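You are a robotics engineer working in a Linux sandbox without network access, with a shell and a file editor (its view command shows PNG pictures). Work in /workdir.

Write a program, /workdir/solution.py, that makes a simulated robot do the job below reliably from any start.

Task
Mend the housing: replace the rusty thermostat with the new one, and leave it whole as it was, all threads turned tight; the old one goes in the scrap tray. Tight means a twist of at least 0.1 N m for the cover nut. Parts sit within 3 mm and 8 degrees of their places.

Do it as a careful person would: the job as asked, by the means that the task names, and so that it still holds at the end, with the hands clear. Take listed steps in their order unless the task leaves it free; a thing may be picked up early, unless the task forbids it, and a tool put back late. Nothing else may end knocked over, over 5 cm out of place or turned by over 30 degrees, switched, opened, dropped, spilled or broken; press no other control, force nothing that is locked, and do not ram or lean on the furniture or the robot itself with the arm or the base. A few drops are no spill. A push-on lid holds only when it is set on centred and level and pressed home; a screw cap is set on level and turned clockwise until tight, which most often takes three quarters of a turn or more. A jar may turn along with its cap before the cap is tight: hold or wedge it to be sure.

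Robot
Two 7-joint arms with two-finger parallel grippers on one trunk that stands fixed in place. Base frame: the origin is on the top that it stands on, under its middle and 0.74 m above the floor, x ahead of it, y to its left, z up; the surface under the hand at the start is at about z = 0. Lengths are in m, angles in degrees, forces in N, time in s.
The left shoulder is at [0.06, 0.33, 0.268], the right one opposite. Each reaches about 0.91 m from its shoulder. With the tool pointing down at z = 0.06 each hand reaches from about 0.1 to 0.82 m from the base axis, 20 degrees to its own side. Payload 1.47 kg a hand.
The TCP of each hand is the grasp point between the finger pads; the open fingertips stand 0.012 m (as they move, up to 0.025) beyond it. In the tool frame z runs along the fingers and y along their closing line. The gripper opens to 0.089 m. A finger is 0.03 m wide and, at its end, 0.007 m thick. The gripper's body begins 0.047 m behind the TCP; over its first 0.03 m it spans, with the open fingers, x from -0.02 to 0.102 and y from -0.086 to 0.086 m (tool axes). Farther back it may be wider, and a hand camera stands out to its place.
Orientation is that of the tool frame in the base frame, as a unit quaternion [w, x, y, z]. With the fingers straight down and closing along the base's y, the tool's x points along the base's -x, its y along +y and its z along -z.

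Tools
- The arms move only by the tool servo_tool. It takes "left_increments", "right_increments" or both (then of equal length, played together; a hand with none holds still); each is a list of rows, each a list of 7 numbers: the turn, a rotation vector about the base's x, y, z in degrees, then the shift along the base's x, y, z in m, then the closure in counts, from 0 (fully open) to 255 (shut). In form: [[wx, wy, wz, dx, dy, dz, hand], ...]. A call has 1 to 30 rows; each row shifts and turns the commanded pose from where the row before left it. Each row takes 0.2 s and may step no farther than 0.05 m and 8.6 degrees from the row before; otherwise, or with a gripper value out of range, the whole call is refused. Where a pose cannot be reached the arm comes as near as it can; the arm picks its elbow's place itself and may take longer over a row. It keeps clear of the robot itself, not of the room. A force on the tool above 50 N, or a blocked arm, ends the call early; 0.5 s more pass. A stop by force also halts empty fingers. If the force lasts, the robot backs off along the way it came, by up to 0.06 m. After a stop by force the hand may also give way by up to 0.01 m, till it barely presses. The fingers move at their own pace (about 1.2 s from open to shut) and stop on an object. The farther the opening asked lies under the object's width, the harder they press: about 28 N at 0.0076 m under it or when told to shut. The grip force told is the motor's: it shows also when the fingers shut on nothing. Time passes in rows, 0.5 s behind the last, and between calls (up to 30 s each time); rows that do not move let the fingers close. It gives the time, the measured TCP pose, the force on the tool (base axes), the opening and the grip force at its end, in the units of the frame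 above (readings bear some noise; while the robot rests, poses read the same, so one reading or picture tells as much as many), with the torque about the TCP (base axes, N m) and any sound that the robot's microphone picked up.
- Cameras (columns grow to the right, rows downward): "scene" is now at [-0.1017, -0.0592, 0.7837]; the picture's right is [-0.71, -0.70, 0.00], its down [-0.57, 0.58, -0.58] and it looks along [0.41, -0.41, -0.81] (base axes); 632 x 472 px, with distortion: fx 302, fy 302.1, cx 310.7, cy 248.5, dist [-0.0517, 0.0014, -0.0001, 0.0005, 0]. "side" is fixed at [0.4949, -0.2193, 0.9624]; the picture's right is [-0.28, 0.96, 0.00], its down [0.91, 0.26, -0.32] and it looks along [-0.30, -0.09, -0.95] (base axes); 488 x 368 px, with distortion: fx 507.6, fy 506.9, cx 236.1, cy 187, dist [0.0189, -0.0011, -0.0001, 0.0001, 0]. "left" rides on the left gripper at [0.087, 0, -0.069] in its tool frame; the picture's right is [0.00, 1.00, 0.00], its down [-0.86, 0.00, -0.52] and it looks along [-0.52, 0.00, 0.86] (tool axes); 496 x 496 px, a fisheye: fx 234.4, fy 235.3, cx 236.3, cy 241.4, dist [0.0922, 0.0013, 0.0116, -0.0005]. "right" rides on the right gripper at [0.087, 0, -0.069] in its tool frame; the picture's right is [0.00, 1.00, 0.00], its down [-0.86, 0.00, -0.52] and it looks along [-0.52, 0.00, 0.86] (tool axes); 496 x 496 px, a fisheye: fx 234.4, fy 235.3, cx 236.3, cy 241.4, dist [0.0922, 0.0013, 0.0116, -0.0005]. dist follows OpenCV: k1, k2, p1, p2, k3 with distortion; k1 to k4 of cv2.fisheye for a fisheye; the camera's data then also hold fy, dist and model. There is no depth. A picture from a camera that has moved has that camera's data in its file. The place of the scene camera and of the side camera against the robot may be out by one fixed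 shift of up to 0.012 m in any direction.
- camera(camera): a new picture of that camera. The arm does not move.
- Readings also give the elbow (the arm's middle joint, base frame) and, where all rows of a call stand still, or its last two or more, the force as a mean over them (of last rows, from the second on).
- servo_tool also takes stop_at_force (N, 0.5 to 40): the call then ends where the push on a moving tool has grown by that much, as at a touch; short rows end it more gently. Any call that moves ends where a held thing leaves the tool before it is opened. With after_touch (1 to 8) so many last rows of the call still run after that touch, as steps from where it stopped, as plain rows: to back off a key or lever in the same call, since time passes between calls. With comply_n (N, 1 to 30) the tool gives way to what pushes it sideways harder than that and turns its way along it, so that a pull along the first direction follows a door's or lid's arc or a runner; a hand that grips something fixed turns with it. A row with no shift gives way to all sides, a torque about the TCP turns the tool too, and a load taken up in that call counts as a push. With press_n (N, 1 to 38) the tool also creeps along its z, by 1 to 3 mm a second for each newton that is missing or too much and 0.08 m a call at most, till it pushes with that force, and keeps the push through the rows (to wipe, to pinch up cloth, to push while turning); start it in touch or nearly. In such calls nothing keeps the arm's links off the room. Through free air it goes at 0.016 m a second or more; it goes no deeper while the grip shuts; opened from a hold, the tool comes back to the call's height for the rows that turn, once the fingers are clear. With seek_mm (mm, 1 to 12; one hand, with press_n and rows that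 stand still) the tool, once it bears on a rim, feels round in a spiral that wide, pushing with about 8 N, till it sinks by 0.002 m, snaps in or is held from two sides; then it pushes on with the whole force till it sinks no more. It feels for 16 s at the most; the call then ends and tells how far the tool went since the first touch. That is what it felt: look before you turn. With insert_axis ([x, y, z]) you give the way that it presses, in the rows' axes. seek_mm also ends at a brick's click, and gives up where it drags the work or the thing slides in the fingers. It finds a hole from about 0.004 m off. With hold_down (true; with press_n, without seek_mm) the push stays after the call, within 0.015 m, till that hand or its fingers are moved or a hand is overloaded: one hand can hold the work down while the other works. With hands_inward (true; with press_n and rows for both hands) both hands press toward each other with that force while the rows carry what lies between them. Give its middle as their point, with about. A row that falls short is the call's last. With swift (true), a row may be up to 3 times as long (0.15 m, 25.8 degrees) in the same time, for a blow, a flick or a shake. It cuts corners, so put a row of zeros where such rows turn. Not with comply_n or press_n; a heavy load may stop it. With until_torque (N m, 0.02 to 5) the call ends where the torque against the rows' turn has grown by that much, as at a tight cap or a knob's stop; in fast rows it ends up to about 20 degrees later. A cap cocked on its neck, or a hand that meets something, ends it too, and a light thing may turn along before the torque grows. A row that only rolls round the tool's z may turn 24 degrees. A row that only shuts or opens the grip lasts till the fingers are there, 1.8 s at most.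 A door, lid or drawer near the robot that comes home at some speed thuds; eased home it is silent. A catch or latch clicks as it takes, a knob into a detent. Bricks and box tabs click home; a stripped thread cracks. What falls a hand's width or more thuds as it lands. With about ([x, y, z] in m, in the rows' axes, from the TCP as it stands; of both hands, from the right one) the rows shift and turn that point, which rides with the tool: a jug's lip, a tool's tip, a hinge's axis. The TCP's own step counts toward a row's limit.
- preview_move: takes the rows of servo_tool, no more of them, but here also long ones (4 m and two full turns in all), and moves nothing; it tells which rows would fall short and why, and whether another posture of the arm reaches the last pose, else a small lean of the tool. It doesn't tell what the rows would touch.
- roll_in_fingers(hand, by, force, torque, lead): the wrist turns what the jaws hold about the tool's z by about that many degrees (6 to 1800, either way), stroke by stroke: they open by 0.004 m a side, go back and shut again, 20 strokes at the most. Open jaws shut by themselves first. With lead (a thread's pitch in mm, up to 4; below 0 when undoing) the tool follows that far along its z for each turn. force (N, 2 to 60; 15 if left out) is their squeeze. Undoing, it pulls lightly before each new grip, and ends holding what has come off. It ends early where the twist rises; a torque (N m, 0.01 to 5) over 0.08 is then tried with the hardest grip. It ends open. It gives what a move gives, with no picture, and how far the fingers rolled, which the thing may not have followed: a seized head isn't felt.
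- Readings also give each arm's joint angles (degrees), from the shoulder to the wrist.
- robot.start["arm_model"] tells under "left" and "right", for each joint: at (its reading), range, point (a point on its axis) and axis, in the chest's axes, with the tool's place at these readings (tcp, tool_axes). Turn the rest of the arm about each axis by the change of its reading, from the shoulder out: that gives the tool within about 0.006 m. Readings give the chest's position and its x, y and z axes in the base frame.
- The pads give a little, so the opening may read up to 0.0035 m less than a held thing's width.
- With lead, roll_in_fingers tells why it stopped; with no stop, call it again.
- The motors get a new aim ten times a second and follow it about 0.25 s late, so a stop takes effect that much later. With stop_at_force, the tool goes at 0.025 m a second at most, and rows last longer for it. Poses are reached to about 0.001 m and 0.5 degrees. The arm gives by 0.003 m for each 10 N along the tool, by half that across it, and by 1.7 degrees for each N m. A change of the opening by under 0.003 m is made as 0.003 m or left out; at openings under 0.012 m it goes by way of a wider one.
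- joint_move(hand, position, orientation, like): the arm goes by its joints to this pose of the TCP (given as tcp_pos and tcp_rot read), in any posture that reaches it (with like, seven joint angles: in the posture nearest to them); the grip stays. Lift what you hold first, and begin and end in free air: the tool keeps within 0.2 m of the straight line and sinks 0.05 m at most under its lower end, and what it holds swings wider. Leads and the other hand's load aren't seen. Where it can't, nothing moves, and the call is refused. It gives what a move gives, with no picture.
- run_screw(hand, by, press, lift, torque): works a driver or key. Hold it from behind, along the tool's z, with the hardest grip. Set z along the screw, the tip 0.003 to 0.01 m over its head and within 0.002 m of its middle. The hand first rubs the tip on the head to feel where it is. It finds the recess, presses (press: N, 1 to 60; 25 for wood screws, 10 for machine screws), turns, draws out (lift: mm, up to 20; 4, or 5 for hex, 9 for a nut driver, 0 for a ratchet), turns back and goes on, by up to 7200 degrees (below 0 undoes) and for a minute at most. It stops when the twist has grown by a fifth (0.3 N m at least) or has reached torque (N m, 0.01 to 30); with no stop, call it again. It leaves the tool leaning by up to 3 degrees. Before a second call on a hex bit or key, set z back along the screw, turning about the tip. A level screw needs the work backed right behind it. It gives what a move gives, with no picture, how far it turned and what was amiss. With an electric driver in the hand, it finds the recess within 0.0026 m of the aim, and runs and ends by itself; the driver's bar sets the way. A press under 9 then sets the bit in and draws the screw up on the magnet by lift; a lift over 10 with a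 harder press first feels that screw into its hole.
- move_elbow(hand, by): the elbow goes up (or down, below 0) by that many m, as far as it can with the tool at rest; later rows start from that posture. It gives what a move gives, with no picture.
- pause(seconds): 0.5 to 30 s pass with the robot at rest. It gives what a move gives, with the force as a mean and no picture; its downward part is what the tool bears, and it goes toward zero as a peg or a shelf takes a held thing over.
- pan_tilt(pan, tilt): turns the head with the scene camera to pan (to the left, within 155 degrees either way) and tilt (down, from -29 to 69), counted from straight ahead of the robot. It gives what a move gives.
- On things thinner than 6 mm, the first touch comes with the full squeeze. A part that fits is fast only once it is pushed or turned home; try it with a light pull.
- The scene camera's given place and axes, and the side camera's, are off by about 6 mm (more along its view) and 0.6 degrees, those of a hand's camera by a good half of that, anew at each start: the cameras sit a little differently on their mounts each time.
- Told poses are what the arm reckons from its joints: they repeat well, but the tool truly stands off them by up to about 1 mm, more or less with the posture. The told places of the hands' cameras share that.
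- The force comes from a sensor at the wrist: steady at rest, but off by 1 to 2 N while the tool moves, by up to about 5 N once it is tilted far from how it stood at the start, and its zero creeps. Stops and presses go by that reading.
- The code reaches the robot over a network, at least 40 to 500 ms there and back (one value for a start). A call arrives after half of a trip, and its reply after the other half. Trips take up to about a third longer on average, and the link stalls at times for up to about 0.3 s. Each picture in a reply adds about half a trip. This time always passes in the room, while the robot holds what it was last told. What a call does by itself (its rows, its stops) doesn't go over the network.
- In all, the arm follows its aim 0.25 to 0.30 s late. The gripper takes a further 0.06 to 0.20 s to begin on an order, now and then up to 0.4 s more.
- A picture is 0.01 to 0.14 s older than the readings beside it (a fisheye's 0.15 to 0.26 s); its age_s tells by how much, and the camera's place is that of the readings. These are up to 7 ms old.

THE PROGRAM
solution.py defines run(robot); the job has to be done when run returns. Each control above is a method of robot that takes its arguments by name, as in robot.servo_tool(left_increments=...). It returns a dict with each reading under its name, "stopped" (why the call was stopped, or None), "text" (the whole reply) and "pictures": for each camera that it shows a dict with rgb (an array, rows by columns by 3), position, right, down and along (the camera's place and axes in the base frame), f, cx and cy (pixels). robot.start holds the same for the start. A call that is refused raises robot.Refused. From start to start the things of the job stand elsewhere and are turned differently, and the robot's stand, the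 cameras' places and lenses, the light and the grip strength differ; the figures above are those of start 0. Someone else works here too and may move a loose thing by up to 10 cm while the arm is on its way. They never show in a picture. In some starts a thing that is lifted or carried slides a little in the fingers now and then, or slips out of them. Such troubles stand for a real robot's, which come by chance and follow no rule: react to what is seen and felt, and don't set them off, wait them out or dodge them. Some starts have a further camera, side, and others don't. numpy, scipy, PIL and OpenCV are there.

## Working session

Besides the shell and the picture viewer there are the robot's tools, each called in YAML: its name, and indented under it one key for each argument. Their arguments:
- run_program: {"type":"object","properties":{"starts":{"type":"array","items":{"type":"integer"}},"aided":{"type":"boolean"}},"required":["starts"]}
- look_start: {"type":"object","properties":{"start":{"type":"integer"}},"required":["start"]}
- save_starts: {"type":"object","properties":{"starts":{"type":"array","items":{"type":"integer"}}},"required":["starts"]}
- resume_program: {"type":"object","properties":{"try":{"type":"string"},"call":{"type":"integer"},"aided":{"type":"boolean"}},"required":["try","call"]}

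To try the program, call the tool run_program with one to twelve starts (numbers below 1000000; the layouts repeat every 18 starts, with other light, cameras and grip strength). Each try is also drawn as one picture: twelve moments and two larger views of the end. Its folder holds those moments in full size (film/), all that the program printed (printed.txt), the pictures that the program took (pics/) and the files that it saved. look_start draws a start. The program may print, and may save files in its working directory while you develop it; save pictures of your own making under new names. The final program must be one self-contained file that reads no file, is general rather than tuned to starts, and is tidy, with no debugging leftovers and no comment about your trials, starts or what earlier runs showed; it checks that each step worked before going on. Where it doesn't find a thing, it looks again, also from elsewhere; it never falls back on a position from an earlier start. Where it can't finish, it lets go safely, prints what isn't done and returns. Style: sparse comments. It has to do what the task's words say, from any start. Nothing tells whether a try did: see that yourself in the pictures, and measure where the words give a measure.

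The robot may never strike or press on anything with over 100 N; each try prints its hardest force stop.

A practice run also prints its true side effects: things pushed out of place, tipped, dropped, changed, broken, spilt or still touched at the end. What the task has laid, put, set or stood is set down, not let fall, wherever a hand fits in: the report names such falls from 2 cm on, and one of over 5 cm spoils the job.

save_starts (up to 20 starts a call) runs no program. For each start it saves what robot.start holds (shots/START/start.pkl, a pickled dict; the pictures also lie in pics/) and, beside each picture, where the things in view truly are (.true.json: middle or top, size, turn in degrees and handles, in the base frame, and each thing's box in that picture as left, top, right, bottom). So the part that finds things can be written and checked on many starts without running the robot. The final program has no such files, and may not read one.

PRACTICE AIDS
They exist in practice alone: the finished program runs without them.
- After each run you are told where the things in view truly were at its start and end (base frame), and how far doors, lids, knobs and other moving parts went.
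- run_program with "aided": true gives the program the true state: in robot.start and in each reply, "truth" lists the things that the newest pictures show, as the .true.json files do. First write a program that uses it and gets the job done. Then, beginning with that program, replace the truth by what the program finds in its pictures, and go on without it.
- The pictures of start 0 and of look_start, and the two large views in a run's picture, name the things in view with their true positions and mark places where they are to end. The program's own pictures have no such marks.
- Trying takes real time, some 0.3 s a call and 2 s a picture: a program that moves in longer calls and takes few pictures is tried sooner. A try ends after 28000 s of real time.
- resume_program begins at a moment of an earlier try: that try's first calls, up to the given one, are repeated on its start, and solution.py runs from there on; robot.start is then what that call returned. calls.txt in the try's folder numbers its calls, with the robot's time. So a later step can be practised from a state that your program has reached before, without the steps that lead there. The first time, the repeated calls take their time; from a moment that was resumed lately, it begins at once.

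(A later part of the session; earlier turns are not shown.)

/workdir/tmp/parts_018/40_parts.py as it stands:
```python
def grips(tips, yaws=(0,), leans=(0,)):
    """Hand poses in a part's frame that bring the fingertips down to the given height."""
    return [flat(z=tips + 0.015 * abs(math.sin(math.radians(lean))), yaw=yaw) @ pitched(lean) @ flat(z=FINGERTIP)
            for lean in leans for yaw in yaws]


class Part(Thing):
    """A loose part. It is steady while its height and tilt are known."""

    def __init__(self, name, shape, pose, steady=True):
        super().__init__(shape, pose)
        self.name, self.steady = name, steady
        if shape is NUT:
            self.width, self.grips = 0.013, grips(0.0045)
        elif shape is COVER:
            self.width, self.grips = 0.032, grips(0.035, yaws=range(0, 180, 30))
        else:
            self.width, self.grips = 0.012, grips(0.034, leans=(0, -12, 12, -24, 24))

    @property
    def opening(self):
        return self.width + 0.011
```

```bash
cd /workdir && cat parts/30_arm.py parts/40_parts.py parts/50_bench.py parts/55_finder.py
```

```text
# Hand poses are kept upright: z runs up the wrist, y is the closing line, the camera sits at -x.
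TOOL_IN_HAND = np.diag([-1.0, 1.0, -1.0])
SHUT = 0.0
CRUISE = 0.34
STEEPEST = 62


def hand_pose(reading, side):
    w, x, y, z = reading[side + "_tcp_rot"]
    return Pose(reading[side + "_tcp_pos"], Rotation.from_quat([x, y, z, w]).as_matrix() @ TOOL_IN_HAND)


class Arm:
    def __init__(self, robot, side):
        self.robot, self.side, self.reading = robot, side, robot.start
        self.outward = 1 if side == "left" else -1
        self.shoulder = np.array([0.06, 0.33 * self.outward, 0.0])
        self.rest = flat(0.3, 0.58 * self.outward, CRUISE + 0.04, -135 * self.outward)
        self.aim, self.opening = self.pose, FULL_OPENING
        self.mount, self.calibrated = Pose(), False

    @property
    def pose(self):
        return hand_pose(self.reading, self.side)

    @property
    def width(self):
        return self.reading[self.side + "_grip_width"]

    @property
    def twist(self):
        return self.reading[self.side + "_wrist_torque"][2]

    def heading(self, pose):
        """Wrist roll: 0 with the camera facing away from the shoulder, at its stop near 180."""
        return wrap(pose.yaw + 180 - bearing(pose.p - self.shoulder))

    def headed(self, point, heading):
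        return flat(*point, bearing(point - self.shoulder) + 180 + heading)

    def raised(self, pose, z):
        """The pose as near to that height as the arm's length allows."""
        ceiling = math.sqrt(max(0.0, 0.71 ** 2 - apart(pose(0.25 * UP), self.shoulder) ** 2))
        return pose.at_height(max(pose.p[2], min(z, ceiling)))

    def strain(self, pose):
        """Grows toward the limits of reach, roll and lean, and near the trunk and the other arm."""
        reach, bulk = apart(pose(0.25 * UP), self.shoulder), pose([[0, 0, 0.1], [-0.087, 0, 0.07]])
        limits = np.array([0.178 / reach, math.hypot(reach, pose.p[2]) / 0.725, abs(self.heading(pose)) / 168,
                           pose.tilt / STEEPEST, 0.135 / apart(bulk, self.shoulder * [1, -1, 1]).min(),
                           0.07 / apart(bulk, 0).min()])
        return 10 * (limits ** 4).sum() + pose.tilt / 10 if limits.max() < 1 else math.inf

    def between(self, start, end, step, angle):
        """Poses from start to end, swung about the shoulder so that the wrist never meets its stop."""
        def polar(pose):
            return np.array([apart(pose.p, self.shoulder), bearing(pose.p - self.shoulder), pose.p[2],
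                             self.heading(pose), *pose.lean])

        def cartesian(q):
            spot = self.shoulder + turn([0, 0, q[1]]) @ [q[0], 0, q[2]]
            return Pose(spot, turn(q[4:]) @ turn([0, 0, q[1] + q[3] - 180]))

        a, b = polar(start), polar(end)
        d = b - a
        length = math.hypot(d[0], math.radians(d[1]) * max(a[0], b[0]), d[2])
        swing = abs(d[1] + d[3]) + np.linalg.norm(d[4:])
        count = max(1, math.ceil(length / step), math.ceil(swing / angle))
        return [cartesian(a + d * (i + 1) / count) for i in range(count)]

    def route(self, stops, step, angle):
        return [pose for a, b in itertools.pairwise([self.aim, *stops]) for pose in self.between(a, b, step, angle)]

    def rows(self, poses):
        counts = round(255 * (1 - self.opening / FULL_OPENING))
        return {self.side + "_increments": [[*turn_vector(b.R @ a.R.T).tolist(), *(b.p - a.p).tolist(), counts]
                                            for a, b in itertools.pairwise([self.aim, *poses])]}

    def call(self, control, **arguments):
        try:
            return getattr(self.robot, control)(**arguments)
        except self.robot.Refused as refusal:
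            raise Trouble(f"{control} was refused: {refusal}") from None

    def can_follow(self, *stops):
        reply = self.call("preview_move", **self.rows(self.route(stops, 0.12, 45)[:30]))
        return self.side + " hand would fall short" not in reply

    def play(self, poses, **options):
        """One row for each pose. Gives the reason for a stop, or None."""
        for first in range(0, len(poses), 30):
            line = [self.aim, *poses[first:first + 30]]
            self.reading = self.call("servo_tool", **self.rows(line[1:]), **options)
            stopped = self.reading["stopped"]
            self.aim = self.pose if stopped else line[-1]
            if stopped and "on the row's line" in stopped:
                here = self.pose
                a, b = min(itertools.pairwise(line), key=lambda ab: np.linalg.norm(ab[0].p + ab[1].p - 2 * here.p))
                way = unit(b.p - a.p)
                self.aim = Pose(a.p + way * (way @ (here.p - a.p)), here.R)
            if stopped:
                return stopped
        return None

    def move(self, *stops, step=0.04, roughly=False):
        """Through free air."""
        stopped = self.play(self.route(stops, step, 8.2))
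        if stopped:
            raise Trouble(stopped)
        off, twisted = self.pose.p - self.aim.p, turn_vector(self.pose.R @ self.aim.R.T)
        short = np.linalg.norm(off) > 0.006 or np.linalg.norm(twisted) > 4
        self.aim = self.pose if short else Pose(self.aim.p + 0.35 * off, turn(0.35 * twisted) @ self.aim.R)
        if short and not roughly:
            raise Trouble(f"the {self.side} hand fell short")

    def settle(self, pose):
        """Arrive as exactly as the joints allow; they ignore tiny steps, so each try takes a run-up."""
        self.move(pose)
        for _ in range(3):
            if apart(self.pose.p, pose.p) > 0.00045:
                self.move(pose.shifted(0.005 * UP), pose)

    def feel(self, way, force, step=0.002):
        """Go that way till the force is met. Gives the reason for a stop, or None."""
        count = max(1, math.ceil(np.linalg.norm(way) / step))
        return self.play([self.aim.shifted(way * (i + 1) / count) for i in range(count)], stop_at_force=force)

    def screw(self, by, step=22.5, **options):
        """Roll the wrist and follow the thread's lead. Gives the reason for a stop, or None."""
        angles = np.linspace(0, by, max(1, math.ceil(abs(by) / step)) + 1)[1:]
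        lead = PITCH / 360 if self.opening == SHUT else 0
        return self.play([self.aim @ flat(z=lead * angle, yaw=angle) for angle in angles], **options)

    def fingers(self, opening):
        self.opening = min(opening, FULL_OPENING)
        self.play([self.aim])
        if abs(self.width - self.opening) > 0.002:
            self.wait()
        return self.width

    def wait(self):
        self.reading = self.call("pause", seconds=0.5)

    def raise_elbow(self):
        self.reading = self.call("move_elbow", hand=self.side, by=0.2)
        self.aim = self.pose

    def look(self):
        self.wait()
        picture = self.call("camera", camera=self.side)["pictures"][self.side]
        return View(picture, self.pose, self.width, self.mount)
class Grip(Pose):
    """A hand pose in a part's frame, given by its fingertips, and the part's width between the fingers."""

    def __init__(self, tips, width):
        super().__init__(tips(fingertip(width) * UP), tips.R)
        self.width, self.opening = width, width + 0.011


def grips_from_above(z, width, yaws=(0,), leans=(0,)):
    return [Grip(flat(z=z + 0.015 * abs(math.sin(math.radians(lean))), yaw=yaw) @ pitched(lean), width)
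            for lean, yaw in itertools.product(leans, yaws)]


def grips_all_round(z, width, depth, step=15):
    ways = itertools.product(range(0, 360, step), range(0, 181, 15), (0, -0.009, 0.009), (0, 180))
    return [Grip(flat(z=z, yaw=yaw) @ pitched(pitch) @ flat(x, 0, -depth, flip), width) for yaw, pitch, x, flip in ways]


class Part(Thing):
    """A loose part. It is steady while its height and tilt are known, and home once it is where it is to end.

    Its waists are where it can be gripped when it lies askew.
    """

    def __init__(self, name, shape, pose, steady=True):
        super().__init__(shape, pose)
        self.name, self.steady = name, steady
        self.home = self.lost = False
        self.trip = []
        if shape is NUT:
            self.grips = grips_from_above(0.0045, 0.013)
            self.waists = [(0.0015, 0.0168, 0.005)]
        elif shape is COVER:
            self.grips = grips_from_above(0.032, 0.032, yaws=range(0, 360, 30))
            self.waists = [(0.052, 0.032, 0.012), (0.005, 0.07, 0.012, 180)]
        else:
            self.grips = grips_from_above(0.0355, 0.012, leans=(0, -12, 12, -24, 24))
            self.waists = [(0.028, 0.0535, 0.01), (0.01, 0.031, 0.008), (0.042, 0.012, 0.007, 180)]

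    def twins(self):
        """The poses that count as its present one; the cover has to stay the same way round."""
        return [self.pose] if self.shape is COVER else spun(self.pose, self.shape.period)

    def tipped_back(self, tilt):
        """The part on the table at the origin, with its tilt brought down to that."""
        pose = Pose(R=turn(unit(self.pose.lean) * min(0, tilt - self.pose.tilt)) @ self.pose.R)
        thing = Thing(self.shape, pose)
        return pose.shifted(-np.array([*thing.centre[:2], thing.foot]))
TABLE = grid((0.26, 0), (0.3, 0.75), 0.005)
MIDDLE = np.array([0.28, 0.0, 0.0])
HOVER = 0.05


class Bench:
    """What is known of the table, and how to move and look over it."""

    def __init__(self, robot):
        self.arms = [Arm(robot, side) for side in ("left", "right")]
        self.arm = self.arms[-1]
        self.things, self.parts, self.housing = [], [], None
        self.load = self.grip = self.hold = None

    def around(self, *things):
        return [thing for thing in self.things + self.parts if thing not in things]

    def assembly(self):
        return [self.housing] + [part for part in self.parts if part is not self.load and part.steady
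                                 and apart(part.pose.p, self.housing.pose.p) < 0.055 and part.pose.p[2] > 0.02]

    def is_clear(self, pose, opening, margin, part=None):
        """Whether the hand has room there: with its load, which may sag, or else at work on the part."""
        movers = [Thing(hand_shape(round(opening, 3)), pose)]
        if self.load and not part:
            movers += [Thing(self.load.shape, pose.shifted(-sag * UP) @ self.hold) for sag in (0, 0.012)]
        return all(mover.foot > 0.0005 and not any(mover.meets(thing, margin) for thing in self.around(part, self.load))
                   for mover in movers)

    def way_to(self, goal, *onward):
        """Up, across and down, as low as is safe; failing that, by the middle, where the wrist turns freely."""
        arm, start = self.arm, self.arm.aim
        lowest = max(start.p[2], goal.p[2])
        for headings in ([], [arm.heading(start), arm.heading(goal)]):
            ways = ([arm.raised(start, z), *(arm.headed(MIDDLE + z * UP, heading) for heading in headings),
                     arm.raised(goal, z), goal] for z in np.arange(lowest, max(lowest, CRUISE) + 0.03, 0.025))
            clear = (way for way in ways if all(self.is_clear(pose, arm.width, 0.01)
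                                                for leg in itertools.pairwise(way[:-1])
                                                for pose in arm.between(*leg, 0.015, 10)))
            for way in itertools.islice(clear, 0, 4, 3):
                if arm.can_follow(*way, *onward):
                    return way
        return None

    def go(self, goal):
        way = self.way_to(goal)
        if not way:
            raise Trouble(f"the {self.arm.side} hand finds no way")
        self.arm.move(*way, step=0.025 if self.load else 0.04)

    def arms_for(self, point):
        """The arms, with the handier one for that point first."""
        return sorted(self.arms, key=lambda arm: abs(apart(point, arm.shoulder) - 0.43) + 0.1 * (arm is not self.arm))

    def use(self, arm):
        if arm is not self.arm:
            self.go(self.arm.rest)
            self.arm = arm
        if self.housing and not arm.calibrated:
            self.calibrate()

    def look(self):
        view = self.arm.look()
        if self.load:
            self.load.pose = view.hand @ self.hold
        return view

    def look_from(self, poses):
        """Views from those of the poses that the hand can take."""
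        for pose in poses:
            way = self.arm.strain(pose) < math.inf and self.is_clear(pose, self.arm.width, 0.01) and self.way_to(pose)
            if way:
                self.arm.move(*way, roughly=True)
                yield self.look()

    def look_round(self, point, z, headings=(-100, 0, 100)):
        """Views of a point from several sides, from farther off where the hand can't get over it."""
        if not self.load:
            self.arm.fingers(FULL_OPENING)
        views, order = [], -1 if self.arm.heading(self.arm.aim) > 0 else 1
        for rise, back, heading in itertools.product((0, 0.08), (0, 0.08, 0.16), (*headings, 150, 50, -50, -150)):
            pose = self.arm.headed(np.array([*point[:2], z + rise]), order * heading) @ flat(-back)
            if len(views) < len(headings) and all(abs(wrap(pose.yaw - view.hand.yaw)) > 45 for view in views):
                views += self.look_from([pose])
        return views

    def calibrate(self):
        """Find how the camera sits on its hand from views all round the housing."""
        views = self.look_round(self.housing.pose.p, 0.16, (-110, 0, 110))
        if len(views) > 1:
            things = self.assembly()
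            if fit(things, views, self.around(*things), SLIDING, MOUNT_PLAY, reaches=WIDE) < ALIKE:
                raise Trouble("the housing does not look as it should")
            self.arm.mount = views[0].mount
        self.arm.calibrated = True

    def refit_housing(self, views):
        things = self.assembly()
        fit(things, views, self.around(*things), (0.0005, 0.0005, 0, 0, 0, 0.3), reaches=FINE)
class Finder(Bench):
    """Keeping track of the loose parts."""

    def __init__(self, robot):
        super().__init__(robot)
        self.first_views = []
        self.bare = np.zeros(len(TABLE), bool)

    def locate(self, part, views):
        """Refine the part's pose; it has to show in the last view."""
        period, scene = part.shape.period, self.around(part)
        stances = spun(part.pose @ flat(yaw=-period / 2), 15, period) if part.pose.tilt < 30 else [part.pose]
        pose = seek(part.shape, stances, HERE, views, scene, SLIDING if part.steady else LOOSE)
        if not pose or likeness([Thing(part.shape, pose)], views[-1:], scene) < 0.8 * ALIKE:
            raise Trouble(f"the {part.name} is not where it was")
        part.pose = pose
        ledge = min(LEDGES, key=lambda z: abs(z - pose.p[2]))
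        if not part.steady and pose.tilt < 5 and abs(ledge - pose.p[2]) < 0.002:
            part.pose, part.steady = flat(*part.centre[:2], ledge, pose.yaw), True
            fit([part], views, scene, SLIDING)

    def inspect(self, part, grip):
        """Look at the part, from two sides unless it is steady, ending in line with the grip."""
        poised = (part.pose @ grip).drawn_back(HOVER)
        aside = [flat(*part.centre[:2], part.centre[2] + 0.1, poised.yaw + swing) for swing in (-70, 70)]
        aside.sort(key=lambda pose: abs(self.arm.heading(pose) - self.arm.heading(self.arm.aim)))
        aside += [pose @ flat(x, 0, z) for x, z in ((0, 0.08), (-0.08, 0.04)) for pose in aside]
        views = [] if part.steady else list(itertools.islice(self.look_from(aside), 1))
        self.go(poised)
        views.append(self.look())
        self.locate(part, views)
        return views

    def views_of(self, point, z):
        for arm in self.arms_for(point):
            self.use(arm)
            views = self.look_round(point, z)
            if len(views) > 1:
                return views
        return []

    def recognise(self, part, poses, views):
        """Fit the part from each of the poses. Tells whether it is there."""
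        def trial(start):
            thing = Thing(part.shape, start)
            alike = fit([thing], views, scene, TUMBLED, reaches=NARROW if part.shape is NUT else WIDE[2:])
            credible = (thing.foot > -0.004 and likeness([thing], views, []) > 0.6 * ALIKE
                        and all(np.linalg.norm(thing.centre - other.centre) > 0.012 for other in scene))
            return credible * (alike + 0.15 * colour_match(part.shape, thing.pose, views)[0]), thing.pose

        scene = self.around(part)
        score, pose = best(trial(pose @ flat(yaw=yaw)) for pose in best_of(map(trial, poses), 3)
                           for yaw in (-20, -7, 0, 7, 20))
        note("recognise", part.name, pose(part.shape.centre) * 1e3, pose.tilt, score)
        if score > ALIKE + 0.12:
            part.pose = max(spun(pose, part.shape.period), key=lambda twin: twin.R[:, 0] @ part.pose.R[:, 0])
            part.lost = False
        return not part.lost

    def search(self, part):
        """Look for a part that has fallen or been moved: where it was last, then farther and farther round."""
        shape, scene, last, tried = part.shape, self.around(part), part.centre, []
        part.lost, part.steady = True, False
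        for place in [last, *sorted(grid(MIDDLE, (0.2, 0.4), 0.2)[::2], key=lambda place: apart(place, last))]:
            views = self.views_of(place, 0.2)
            if views and self.recognise(part, [part.pose, *part.trip], views):
                return
            leads = patches(shape, place, 0.32, views, scene, self.first_views) if views else ()
            for lead in itertools.islice((lead for lead in leads if all(apart(lead, at) > 0.03 for at in tried)), 3):
                tried.append(lead)
                note("lead", lead * 1e3)
                close = self.views_of(lead, lead[2] + shape.radius + 0.08)
                for centre in itertools.islice(patches(shape, lead, 0.06, close, scene, self.first_views), 2 if close else 0):
                    if self.recognise(part, tumbled(shape, centre, close), close):
                        return
        raise Trouble(f"the {part.name} is nowhere to be seen")

    def free_spots(self, part, near, gap=0.015):
        """Places on the bare table with room round the part, nearest first."""
        taken = np.vstack([TABLE[~self.bare]] + [thing.pose(thing.shape.points) for thing in self.around(part)])
        spots = grid((0.26, 0), (0.24, 0.66), 0.03)
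        room = KDTree(taken[:, :2]).query(spots[:, :2])[0]
        spots = sorted(spots[room > max(0.025, part.shape.radius) + gap], key=lambda spot: apart(spot, near))
        return [pose for spot in spots[:30] for pose in spun(Pose(spot), 30)]
```

```bash
cd /workdir && cat parts/60_handler.py parts/70_job.py
```

```text
FEELING_ROUND = [np.zeros(3), *ring(0.001, sides=6), *ring(0.002, sides=8)]


class Handler(Finder):
    """Picking parts up and setting them down."""

    def has_room(self, part, grip, pose):
        return all(self.is_clear((pose @ grip).drawn_back(by), grip.opening, 0.002, part) for by in (0, HOVER))

    def workable(self, part, grip, poses):
        """The first of the part's poses at which the hand can get to the grip, or None."""
        roomy = itertools.islice((pose for pose in poses if self.has_room(part, grip, pose)), 20)
        return next((pose for pose in roomy if self.way_to((pose @ grip).drawn_back(HOVER), pose @ grip)), None)

    def plan(self, part, grips, places, arms):
        """Take up the arm that best gets the part to one of the places. Gives the grip and the place, or None."""
        def ranked(arm, grip, poses):
            efforts = {pose: arm.strain(pose @ grip) + 10 * apart(pose.p, part.pose.p) for pose in poses}
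            poses = sorted((pose for pose in poses if efforts[pose] < math.inf), key=efforts.get)
            return min(efforts.values(), default=math.inf), poses

        options = []
        for arm, grip in [(self.arm, self.grip)] if self.load else itertools.product(arms, grips):
            effort, starts = ranked(arm, grip, [part.pose] if self.load else part.twins())
            more, ends = ranked(arm, grip, places if starts else [])
            if ends:
                options.append((effort + more + 2 * (arm is not self.arm), arm, grip, starts, ends))
        options.sort(key=lambda option: option[0])
        for _, arm, grip, starts, ends in sorted(options, key=lambda option: option[1] is not options[0][1]):
            self.use(arm)
            start = part.pose if self.load else self.workable(part, grip, starts)
            place = start and self.workable(part, grip, ends)
            if place:
                part.pose = start
                return grip, place
        return None

    def is_holding(self):
        return self.arm.width > 0.5 * self.grip.width

    def clamp(self, part):
        if abs(self.arm.fingers(SHUT) - self.grip.width) > 0.003:
            raise Trouble(f"the fingers did not get hold of the {part.name}")
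        self.load = part

    def approach(self, part, grip):
        self.arm.raise_elbow()
        self.arm.fingers(grip.opening)
        return self.inspect(part, grip)

    def take(self, part, grip):
        """Go in along the fingers and close them on the part."""
        arm, goal = self.arm, part.pose @ grip
        axis = goal.R[:, 2]
        arm.settle(goal.drawn_back(0.03))
        arm.feel(axis * (axis @ (goal.p - arm.pose.p)), 5, 0.003)
        if axis @ (arm.pose.p - goal.p) > 0.0025:
            raise Trouble(f"the fingers met something at the {part.name}")
        self.grip, part.home = grip, False
        self.clamp(part)
        self.hold = grip.inverse().shifted(arm.pose.inverse()(goal.p) * [1, 0, 1])

    def lift(self):
        if self.arm.feel(HOVER * UP, 12, 0.003):
            raise Trouble(f"the {self.load.name} did not come up")
        self.load.pose = self.arm.pose @ self.hold

    def check_hold(self, view):
        """Follow the part if it has slid in the fingers. Gives how far."""
        part, scene = self.load, self.around(self.load)
        if not self.is_holding():
            raise Trouble(f"the {part.name} has slipped out")
        slides = np.outer(np.arange(-28, 1), 0.001 * UP)
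        seen = Thing(part.shape, part.pose.shifted(slides[edge_match(part, [view], scene, slides).argmax()]))
        alike = fit([seen], [view], scene, (0.0005, 0, 0.003, 0, 3, 3), axes=view.hand.R, reaches=FINE)
        slid = part.centre[2] - seen.centre[2]
        note("hold", part.name, alike, likeness([part], [view], scene), view.hand.R.T @ (seen.centre - part.centre) * 1e3, turn_vector(part.pose.R.T @ seen.pose.R))
        if slid < 0.0015 or alike < likeness([part], [view], scene) + 0.08:
            return 0.0
        part.pose, self.hold = seen.pose, view.hand.inverse() @ seen.pose
        return slid

    def lower(self, place, offsets=HERE, is_home=None):
        """Bring the load down till it bears, feeling round the place if it comes to rest too high."""
        arm, part, height = self.arm, self.load, min(0.045, self.load.pose.p[2] - place.p[2])
        for offset in offsets:
            goal = place.shifted(offset) @ self.hold.inverse()
            arm.settle(goal.shifted(height * UP))
            stopped = height > 0.01 and arm.feel((0.006 - height) * UP, 5) or arm.feel(-0.02 * UP, 4, 0.001)
            height = arm.pose.p[2] - goal.p[2]
            note("lower", part.name, offset * 1e3, height * 1e3, (arm.pose.p - goal.p) * 1e3)
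            if not stopped or not self.is_holding():
                break
            if is_home() if is_home else height < (0.0017 if len(offsets) > 1 else 0.008):
                return
            height = max(height, 0) + 0.005
            arm.move(arm.aim.at_height(goal.p[2] + height))
            height -= self.check_hold(self.look())
        raise Trouble(f"the {part.name} did not go into its place")

    def let_go(self):
        part, arm = self.load, self.arm
        part.pose, self.load = arm.pose @ self.hold, None
        arm.fingers(self.grip.opening)
        if arm.feel(HOVER * arm.aim.R[:, 2], 8, 0.005):
            raise Trouble(f"the fingers caught on the {part.name}")

    def carry(self, part, grip, place):
        """Pick the part up and hold it over the place. Gives a view of it there."""
        if not self.load:
            self.approach(part, grip)
            part.trip = [part.pose, place]
            self.take(part, grip)
            self.lift()
            if self.check_hold(self.look()) > 0.007:
                self.lower(part.trip[0], FEELING_ROUND[:7])
                self.let_go()
                raise Trouble(f"the {part.name} was sliding out of the fingers")
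        self.go((place @ self.hold.inverse()).shifted(HOVER * UP))
        view = self.look()
        self.check_hold(view)
        return view

    def rescue(self, part):
        """Take a part that lies awkwardly however it can be had, and set it down in the open, more upright."""
        def is_fit(grip):
            hand = Thing(hand_shape(round(grip.width + 0.003, 3)), part.pose @ grip)
            return hand.pose.tilt < STEEPEST and not hand.meets(part, 0) and self.has_room(part, grip, part.pose)

        grips = [grip for waist in part.waists for grip in grips_all_round(*waist) if is_fit(grip)]
        spots = self.free_spots(part, self.housing.pose.p, 0.035)
        for tilt, gap in ((0, 0), (20, 0), (20, 0.012), (65, 0), (120, 0), (180, 0)):
            stance = part.tipped_back(tilt).shifted(gap * UP)
            leans = {grip: max((pose @ grip).tilt for pose in (part.pose, stance)) for grip in grips
                     if Thing(hand_shape(round(grip.width, 3)), stance @ grip).foot > 0.001}
            planned = self.plan(part, sorted(leans, key=leans.get)[:24], [spot @ stance for spot in spots], self.arms)
            note("rescue", part.name, part.pose.tilt, tilt, gap, len(grips), len(leans), planned and (planned[0].width, round((part.pose @ planned[0]).tilt), round((planned[1] @ planned[0]).tilt)))
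            if planned:
                self.carry(part, *planned)
                self.lower(planned[1])
                self.let_go()
                return self.search(part)
        raise Trouble(f"no hand can get at the {part.name}")

    def fetch(self, part, places, arms=None):
        """Bring the part over one of the places. Gives that place and a view of it."""
        for _ in range(4):
            planned = self.plan(part, part.grips, places, arms or self.arms)
            if planned:
                return planned[1], self.carry(part, *planned)
            if self.load:
                break
            self.rescue(part)
        raise Trouble(f"no hand can take the {part.name} there")

    def set_down(self, place, offsets=HERE):
        part = self.load
        self.lower(place, offsets)
        self.let_go()
        part.pose, part.steady = place, True
        view = self.look()
        self.locate(part, [view])
        return view

    def park(self, part):
        place, view = self.fetch(part, self.free_spots(part, part.pose.p))
        cells = np.flatnonzero(apart(TABLE, place.p) < part.shape.radius + 0.01)
        cells = cells[view.sees(TABLE[cells], self.around())]
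        covered = cells[sample(view.colours["wood"], view.project(TABLE[cells])) < 0.3]
        note("park", len(covered), len(cells))
        if len(covered) > 3 + 0.15 * len(cells):
            self.bare[covered] = False
            raise Trouble("something lies where the table was bare")
        self.set_down(place)

    def back_off(self, part):
        """Get the hand clear after a mishap; it keeps only what comes along freely."""
        arm = self.arm
        arm.wait()
        if self.load:
            stuck = not self.is_holding() or arm.feel(0.02 * UP, 8)
            self.load.pose = arm.pose @ self.hold
            if not stuck:
                return
            self.load = None
        part.lost, part.steady = True, False
        if arm.opening == SHUT:
            arm.fingers(max(arm.width + 0.011, self.grip.opening))
        if arm.aim.p[2] < 0.17:
            arm.feel(HOVER * arm.aim.R[:, 2], 10, 0.005)
LOOKOUTS = [[(0.28, 0.34, -90), (0.28, 0.06, 0)], [(0.4, 0.15, -170), (0.28, 0.3, 90)], [(0.2, 0.1, -90), (0.4, 0.5, -90)]]
TIGHT = 0.2


def closed_housing(pose):
    return [Thing(HOUSING, pose), Part("cover", COVER, pose @ flat(z=COVER_SEAT))] + [
        Part("nut", NUT, pose @ flat(x, 0, NUT_SEAT, 30)) for x in STUDS]


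class Job(Handler):
    def __init__(self, robot):
        super().__init__(robot)
        self.tray = self.cover = self.old = self.new = self.nuts = None
        self.seats = {}

    def find_housing(self, views):
        """The housing's pose or None. Corrects each camera's mount roughly on the way."""
        def trial(pose, arm):
            things, copies = closed_housing(pose), [copy.copy(view) for view in views[arm]]
            whole = fit(things, copies, [], SLIDING, MOUNT_PLAY, reaches=WIDE)
            return min(whole, likeness(things[1:], copies, things[:1])), things[0].pose, copies[0].mount

        stances, spots = spun(Pose(), 10, 180), grid((0.3, 0), (0.25, 0.65), 0.01)
        trials = [trial(pose, arm) for arm in views for pose in guesses(HOUSING, stances, spots, views[arm], [])]
        pose = best([(ALIKE, None), *trials])[1]
        for arm in views if pose else ():
            alike, _, mount = trial(pose, arm)
            if alike > ALIKE:
                arm.mount = mount
            for view in views[arm]:
                view.pose = view.told @ arm.mount
        return pose

    def make_out(self, pose, views):
        """Find the other things round the housing. Tells whether all are there."""
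        def find(shape, step, spots, play=SLIDING):
            found = seek(shape, spun(Pose(), step, shape.period), spots, views, self.around(), play)
            return found and Thing(shape, found)

        housing, self.cover, *self.nuts = closed_housing(pose)
        self.old = Part("rusty thermostat", OLD, pose @ flat(z=THERMOSTAT_SEAT, yaw=90))
        self.things, self.parts = [housing], [self.cover, self.old, *self.nuts]
        self.first_views = views
        for view in views:
            self.bare |= view.sees(TABLE, []) & (sample(view.colours["wood"], view.project(TABLE)) > 0.5)
        table = grid((0.27, 0), (0.3, 0.7), 0.009)
        leaflet = find(LEAFLET, 5, grid(pose.p, 0.4, 0.015), (0.02, 0.02, 0, 0, 0, 5))
        self.tray, rack = find(TRAY, 10, table), find(RACK, 10, grid(pose.p, 0.25, 0.008))
        self.things += filter(None, (leaflet, self.tray, rack))
        new = find(NEW, 20, table, LOOSE)
        self.new = new and Part("new thermostat", NEW, new.pose, steady=False)
        note("found", [t and (t.pose.p.round(4), round(t.pose.yaw, 1), round(likeness([t], views, self.around(t)), 2)) for t in (housing, leaflet, self.tray, rack, new)])
        return leaflet and self.tray and self.new

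    def survey(self):
        views = {}
        for lookouts in LOOKOUTS:
            for arm in self.arms:
                self.use(arm)
                for view in self.look_from(flat(x, y * arm.outward, CRUISE, yaw * arm.outward) for x, y, yaw in lookouts):
                    views.setdefault(arm, []).append(view)
            pose = self.find_housing(views)
            if pose and self.make_out(pose, sum(views.values(), [])):
                break
        for name, thing in (("housing", self.cover), ("scrap tray", self.tray), ("new thermostat", self.new)):
            if not thing:
                raise Trouble(f"the {name} is nowhere to be seen")
        self.housing = self.things[0]
        self.parts.append(self.new)
        self.seats[self.cover] = flat(z=COVER_SEAT)

    def stud_under(self, nut):
        """Where along the housing the stud is that the nut sits on, or None."""
        on = self.housing.pose.inverse() @ nut.pose
        return next((x for x in STUDS if np.linalg.norm(on.p - [x, 0, 0.096]) < 0.007 and on.tilt < 15), None)

    def room_to_turn(self, nut, pose):
        """Take up an arm that can work a nut there. Gives the nut's pose at a stroke's clockwise end, and its span."""
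        grip = nut.grips[0]
        for arm, span in itertools.product(self.arms_for(pose.p), (180, 120)):
            self.use(arm)
            for low in sorted(spun(pose, 60), key=lambda low: abs(arm.heading(low @ flat(yaw=span / 2)))):
                hands = [low @ flat(yaw=yaw) @ grip for yaw in range(-15, span + 1, 15)]
                if (arm.heading(hands[0]) + span < 150 and arm.strain(hands[0]) < math.inf
                        and all(self.is_clear(hand, grip.opening, 0.001, nut) for hand in hands)
                        and self.way_to(hands[0].drawn_back(HOVER), hands[0], hands[-1])):
                    return low, span
        raise Trouble("no hand has room to turn the nut")

    def grip_on_stud(self, nut, yaw):
        x = self.stud_under(nut)
        nut.pose = flat(*nut.pose.p, yaw)
        self.refit_housing(self.approach(nut, nut.grips[0]))
        note("nut on stud", (self.housing.pose.inverse() @ nut.pose).p * 1e3, nut.pose.yaw - yaw)
        nut.pose = flat(*self.housing.pose([x, 0, nut.pose.p[2]]), nut.pose.yaw)
        nut.trip = [nut.pose.at_height(THREAD_START)]
        self.take(nut, nut.grips[0])

    def is_threaded(self):
        """Try the held nut with a light pull."""
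        before = self.arm.aim
        stopped = self.arm.feel(0.005 * UP, 5, 0.0005)
        if not self.is_holding():
            raise Trouble("the nut has slipped out")
        if stopped:
            self.arm.move(before)
        return bool(stopped)

    def regrip(self, nut, by):
        self.load = None
        self.arm.fingers(self.grip.opening)
        if self.arm.screw(by):
            raise Trouble("the hand met something while turning back")
        self.clamp(nut)

    def take_off_nut(self, nut):
        if self.stud_under(nut) is not None:
            low, span = self.room_to_turn(nut, flat(*nut.pose.p, nut.pose.yaw))
            self.grip_on_stud(nut, low.yaw)
            while True:
                if self.arm.screw(span) or nut.pose.p[2] > THREAD_START + 0.003:
                    raise Trouble("the nut does not come off")
                nut.pose = nut.pose @ flat(z=PITCH * span / 360)
                if nut.pose.p[2] > THREAD_START - 0.0004 and not self.is_threaded():
                    break
                self.regrip(nut, -span)
            self.lift()
        self.park(nut)

    def start_nut(self, nut, x):
        """Set the nut on the stud and turn it till the thread has caught."""
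        def catches():
            self.arm.screw(-span)
            if self.is_threaded():
                return True
            self.arm.screw(span)
            return False

        low, span = self.room_to_turn(nut, self.housing.pose @ flat(x, 0, THREAD_START, 30))
        place, view = self.fetch(nut, [low @ flat(yaw=span)], [self.arm])
        self.refit_housing([view])
        place = flat(*self.housing.pose([x, 0, THREAD_START]), place.yaw)
        self.lower(place, FEELING_ROUND[:7], catches)
        self.let_go()
        nut.pose, nut.steady = place @ flat(z=-PITCH * span / 360), True

    def tighten(self, nut):
        low, span = self.room_to_turn(nut, flat(*nut.pose.p, nut.pose.yaw))
        arm, seat = self.arm, flat(self.stud_under(nut), 0, NUT_SEAT)
        self.grip_on_stud(nut, low.yaw + span)
        slack = [arm.twist]
        while not arm.screw(-span, 22.5 if nut.pose.p[2] > NUT_SEAT + PITCH else 8, until_torque=0.08):
            nut.pose = nut.pose @ flat(z=-PITCH * span / 360)
            if nut.pose.p[2] < NUT_SEAT - 2 * PITCH:
                raise Trouble("the nut does not come tight")
            self.regrip(nut, span)
            slack.append(arm.twist)
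        twists = [0.0]
        while len(twists) < 9 and min(twists[-2:]) < TIGHT:
            arm.screw(-2)
            twists.append(arm.twist - np.median(slack))
        note("tight", np.array(twists), np.array(slack), nut.pose.p[2] * 1e3)
        self.let_go()
        nut.pose, nut.steady = flat(*nut.pose.p[:2], NUT_SEAT, nut.pose.yaw), True
        if np.mean(twists[-2:]) < 0.7 * TIGHT:
            raise Trouble("the nut does not come tight")
        self.check_seated(nut, seat, self.look())

    def put_on_nut(self, nut):
        if self.stud_under(nut) is None:
            taken = [self.stud_under(other) for other in self.nuts]
            self.start_nut(nut, next(x for x in STUDS if x not in taken))
        self.tighten(nut)

    def check_seated(self, part, seat, view):
        self.refit_housing([view])
        self.locate(part, [view])
        off = (self.housing.pose @ seat).inverse() @ part.pose
        note("seated", part.name, off.p * 1e3, off.yaw)
        if np.linalg.norm(off.p) > 0.002 or part.shape is not NUT and abs(wrap(off.yaw, 180)) > 5:
            raise Trouble(f"the {part.name} does not sit right")
        part.home = True

    def seat(self, part):
        seat = self.seats[part]
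        place, view = self.fetch(part, spun(self.housing.pose @ seat, 360 if part is self.cover else 180))
        self.refit_housing([view])
        self.check_seated(part, seat, self.set_down(Pose(self.housing.pose(seat.p), place.R), FEELING_ROUND))

    def note_seat(self, old):
        """The new thermostat is to sit as the old one does."""
        views = self.look_round(old.centre, 0.14, (-50, 50))
        self.refit_housing(views)
        self.locate(old, views)
        self.seats[self.new] = flat(z=THERMOSTAT_SEAT, yaw=old.pose.yaw - self.housing.pose.yaw)

    def is_scrapped(self, old):
        x, y, _ = self.tray.pose.inverse()(old.centre)
        return abs(x) < 0.05 and abs(y) < 0.035 and old.foot < 0.012

    def find_tray(self, views):
        """Gives how far the tray has moved."""
        tray, scene, before = self.tray, self.around(self.tray), self.tray.pose
        if fit([tray], views, scene, SLIDING) > ALIKE:
            return apart(tray.pose.p, before.p)
        tray.pose = before
        pose = seek(TRAY, spun(Pose(), 10, 180), grid(before.p, 0.15, 0.01), self.look_round(before.p, 0.26), scene, SLIDING)
        if not pose:
            raise Trouble("the scrap tray is nowhere to be seen")
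        tray.pose = pose
        return math.inf

    def scrap(self, old):
        if self.new not in self.seats:
            self.note_seat(old)
        if not self.is_scrapped(old):
            for _ in range(3):
                place, view = self.fetch(old, spun(self.tray.pose @ flat(z=TRAY_FLOOR), 30))
                if self.find_tray([view]) < 0.01:
                    self.find_tray([self.set_down(place)])
                    break
        if self.load or not self.is_scrapped(old):
            raise Trouble("the rusty thermostat is not in the tray")
        old.home = True

    def is_in_the_way(self, part):
        return apart(part.centre, self.housing.pose.p) < 0.06 + part.shape.radius

    def to_do(self):
        """The steps that are left, in their order."""
        if self.load:
            yield f"set the {self.load.name} down", self.park, self.load
        yield from ((f"find the {part.name}", self.search, part) for part in self.parts if part.lost)
        if not self.new.home:
            yield from (("take a nut off", self.take_off_nut, nut) for nut in self.nuts if self.is_in_the_way(nut))
            if self.is_in_the_way(self.cover):
                yield "take the cover off", self.park, self.cover
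        steps = [("put the rusty thermostat in the scrap tray", self.scrap, self.old),
                 ("seat the new thermostat", self.seat, self.new), ("put the cover back on", self.seat, self.cover),
                 *(("put a nut back on and turn it tight", self.put_on_nut, nut) for nut in self.nuts)]
        yield from ((name, step, part) for name, step, part in steps if not part.home)

    def work(self):
        self.survey()
        tries = collections.Counter()
        while left := list(self.to_do()):
            name, step, part = left[0]
            note("STEP", name)
            tries[name, part] += 1
            if tries[name, part] > 6:
                raise Trouble(f"could not {name}")
            try:
                step(part)
            except Trouble as trouble:
                note("TROUBLE", trouble)
                print(f"Trying to {name}: {trouble}")
                self.back_off(part)

    def withdraw(self):
        """Set down whatever is still held and take the hand away."""
        if self.load:
            self.arm.feel(-self.arm.pose.p[2] * UP, 4)
            self.let_go()
        self.go(self.arm.rest)


def run(robot):
    job = Job(robot)
    for stage in (job.work, job.withdraw):
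        try:
            stage()
        except Trouble as trouble:
            print("Stopped:", trouble)
    left = [name for name, _, _ in job.to_do()] if job.housing else ["the whole job"]
    print("Not done: " + "; ".join(left) if left else "The thermostat is replaced and the housing is closed tight.")
```

```bash
cd /workdir && cat tmp/resc1.py && cat drops.py && cat dev.py && cat mk.sh && wc -l mock.py && cat ed.py
```

```text
import sys; sys.path.insert(0,'/workdir')
from drops import *
from multiprocessing import Pool
PP=pickle.load(open('tmp/poses.pkl','rb'))
class Done(Exception): pass
class Rb:
    class Refused(Exception): pass
    start={s+'_tcp_pos':[.3,y,.38] for s,y in(('left',.58),('right',-.58))}|{s+'_tcp_rot':[0,0,1,0] for s in('left','right')}|{s+'_grip_width':.0888 for s in('left','right')}
    def preview_move(s,**k): return {}
LOG=[]
core.note=lambda *a:LOG.append(a)
def one(k):
    load(k); j=Job(Rb()); LOG.clear(); t0=time.time()
    j.things=[t for t in k.scene if t.name in('HOUSING','TRAY','RACK','LEAFLET')]; j.housing=j.things[0]
    p=Part(k.name,k.shape,Pose(*PP[k.id]),False); fit([p],k.close,k.scene,LOOSE); j.parts=[p]
    for v in firsts(k.run,k.s): j.bare|=v.sees(TABLE,[])&(sample(v.colours['wood'],v.project(TABLE))>.5)
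    def use(a): j.arm=a
    j.use=use
    def carry(*a): raise Done
    j.carry=carry
    r=j.plan(p,p.grips,spun(j.housing.pose@flat(z=.11),180),j.arms)
    if r: out=f'regular, hand tilt {(p.pose@r[0]).tilt:.0f}'
    else:
        try: j.rescue(p)
        except Done: out=str(LOG[-1][3:])
        except Trouble: out='FAIL '+str(LOG[-1][3:])
    return f'{k.id:12} tilt {k.tilt:3} {k.c} {j.arm.side[0]} {out} t{time.time()-t0:.0f}'
if __name__=='__main__':
    with Pool(2) as p:
        for l in p.imap(one,cases()): print(l,flush=True)
import os; os.environ['OMP_NUM_THREADS']='1'; os.environ['OPENBLAS_NUM_THREADS']='1'
from wv import *
import time,sys,types
cv2.setNumThreads(1)
SH={'nut':'NUT','cover':'COVER','rusty thermostat':'OLD','new thermostat':'NEW'}
def num(f): return int(f.split('/p')[-1][:-4])
@functools.lru_cache(1)
def firsts(run,s):
    vs=[]
    for f in allp(run,s):
        v=wview(f)
        if v.things: break
        vs.append(v)
    cf=f'tmp/first_{run}_{s}.pkl'
    if not os.path.exists(cf):
        H=wview(allp(run,s)[len(vs)+4]).get('HOUSING')[0].pose; M={}
        for side in('left','right'):
            cs=[copy.copy(v) for v in vs if v.rec['side']==side]
            fit(closed_housing(H),cs,[],SLIDING,MOUNT_PLAY,reaches=WIDE); M[side]=(cs[0].mount.p,cs[0].mount.R)
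        pickle.dump(M,open(cf,'wb'))
    M=pickle.load(open(cf,'rb'))
    for v in vs: v.pose=v.told@Pose(*M[v.rec['side']])
    return vs
def cases(runs=(20,)):
    out=[]
    for run in runs:
      for d in sorted(glob.glob(f'runs/{run:03d}_start*')):
        s=int(d.split('start')[1])
        if (run,s)==(20,32): continue
        for l in open(d+'/log.txt'):
            if l.startswith('>> CASE ('):
                name,n0,n1,n2,c,yaw,tilt,at=eval(l[8:])
                out.append(types.SimpleNamespace(run=run,s=s,name=name,shape=getattr(core,SH[name]),n=(n0,n1,n2),c=np.array(c),yaw=yaw,tilt=tilt,at=np.array(at),id=f'{s}:{SH[name]}{n0}'))
    return out
def load(k):
    fs=allp(k.run,k.s)
    k.wide=[wview(f) for f in fs if k.n[0]<num(f)<=k.n[1]]; k.close=[wview(f) for f in fs if k.n[1]<num(f)<=k.n[2]]
    v=k.close[0] if k.close else k.wide[0]
    me=min(v.get(SH[k.name]),key=lambda t:np.linalg.norm(t.centre-k.c))
    k.scene=[t for t in v.things if t is not me]
    return k


import pickle as _pk, time as _tm, builtins as _bi, traceback as _tb
_LOG = open('log.txt', 'w')
def _log(*a):
    _LOG.write(' '.join(str(x) for x in a) + '\n'); _LOG.flush()
def print(*a):
    _log('##', *a); _bi.print(*a)
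np.set_printoptions(precision=2, suppress=True, linewidth=200)
def note(*a):
    _log('>>', *[round(float(x), 3) if isinstance(x, (float, np.floating)) else x for x in a])
_JOB = []
_init = Bench.__init__
def _new_init(s, robot):
    _init(s, robot); _JOB.append(s)
Bench.__init__ = _new_init
_locate = Finder.locate
def _new_locate(s, part, views):
    before = part.centre
    try:
        _locate(s, part, views)
    finally:
        note('locate', part.name, part.centre * 1e3, 'yaw', part.pose.yaw, 'tilt', part.pose.tilt, 'moved', (part.centre - before) * 1e3, 'alike', likeness([part], views, s.around(part)), 'col', colour_match(part.shape, part.pose, views))
Finder.locate = _new_locate
_SHAPES = {id(v): k for k, v in list(globals().items()) if isinstance(v, Shape)}
def _world(side):
    if not _JOB: return None
    j = _JOB[0]; a = [a for a in j.arms if a.side == side][0]
    return dict(mount=(a.mount.p, a.mount.R), things=[(_SHAPES[id(t.shape)], P.p, P.R, t is j.load) for t in j.around() for P in [a.pose @ j.hold if t is j.load else t.pose]])
_NAMES = {'cover nut': 'nut', 'outlet cover': 'cover', 'rusty thermostat': 'old', 'new thermostat': 'new', 'scrap tray': 'tray'}
class _Spy:
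    def __init__(s, robot):
        s._r = robot; s.start = robot.start; s.Refused = robot.Refused; s.n = 0; s.last = robot.start; s.seen = set(); s.t0 = _tm.time()
    def __getattr__(s, name):
        def call(**k):
            r = getattr(s._r, name)(**k); s.n += 1
            side = k.get('hand') or k.get('camera') or ('left' if 'left_increments' in k else 'right')
            opt = {a: b for a, b in k.items() if 'increments' not in a and a not in ('hand', 'camera')}
            rows = k.get(side + '_increments')
            if name == 'camera':
                state = {a: b for a, b in s.last.items() if a not in ('pictures', 'text', 'truth', 'arm_model')}
                P = dict(r['pictures'][side]); P['png'] = cv2.imencode('.png', P.pop('rgb'))[1]
                _pk.dump(dict(pic=P, state=state, side=side, truth=r.get('truth'), world=_world(side)), open('p%03d.pkl' % s.n, 'wb'))
                _log(s.n, 'camera', side)
            elif name == 'preview_move':
                _log(s.n, 'preview', side, r['text'][:170].replace('\n', ' '))
            else:
                s.last = r
                if name == 'pause' and _JOB: side = _JOB[0].arm.side
                P = hand_pose(r, side)
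                extra = [l for l in r['text'].split('\n') if not l.startswith(('time', 'left_', 'right_', 'chest', 'head', 'left joints', 'right joints'))]
                _log(s.n, name[:5], side[0], 'n%d g%d' % (len(rows), rows[-1][6]) if rows else '', opt or '', 't', r['time'], r[side + '_tcp_pos'], 'yaw %.1f tilt %.1f' % (P.yaw, P.tilt),
                     'F', r[side + '_ft_force'], 'Tz', r[side + '_wrist_torque'][2], 'w', r[side + '_grip_width'], r[side + '_finger_force'],
                     'j', [round(x) for x in r[side + '_joint angles']], ' | '.join(extra))
            if r.get('truth'):
                s.truth = r['truth']
                now = {(_NAMES[t['name']], tuple(t['centre']), t['yaw'], t['tilt']) for t in r['truth'] if t['name'] in _NAMES}
                for t in sorted(now - s.seen): _log('      T', *t)
                names = {t[0] for t in now}
                s.seen = now | {t for t in s.seen if t[0] not in names}
            return r
        return call
_run = run
def run(robot):
    spy = _Spy(robot)
    try:
        _run(spy)
    except Exception:
        _log(_tb.format_exc()); raise
    finally:
        _log('REAL', round(_tm.time() - spy.t0), 'CPU', round(_tm.process_time()))
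#!/bin/bash
# mk.sh "seed events" "seed events" ... : mock runs, two at a time (seeds must differ)
printf '%s\n' "$@" | xargs -P2 -I{} bash -c 'a="{}"; s=${a%% *}; o=$(timeout 280 python3 mock.py $a 2>&1 | tail -${N:-8}); echo "--- $a"; echo "$o" | cut -c1-170; grep -E ">> rescue|^REAL" tmp/mock$s/log.txt | tail -${N:-8}'
169 mock.py
import re
def sub(f,a,b):
    f=f if "." in f else f"parts/{f}.py"
    s=open(f).read(); assert s.count(a)==1,(f,a,s.count(a)); open(f,"w").write(s.replace(a,b))
def redef(f,name,new):
    """replace a def (method or function) by name"""
    f=f if "." in f else f"parts/{f}.py"
    s=open(f).read(); m=re.search(r"^( *)def %s\(.*\n(?:(?:\1 .*)?\n)*"%name,s,re.M); assert m,(f,name)
    tail=re.search(r"\n*$",m.group(0)).group(0)
    open(f,"w").write(s[:m.start()]+(new.strip("\n")+tail if new else "")+s[m.end():])
```

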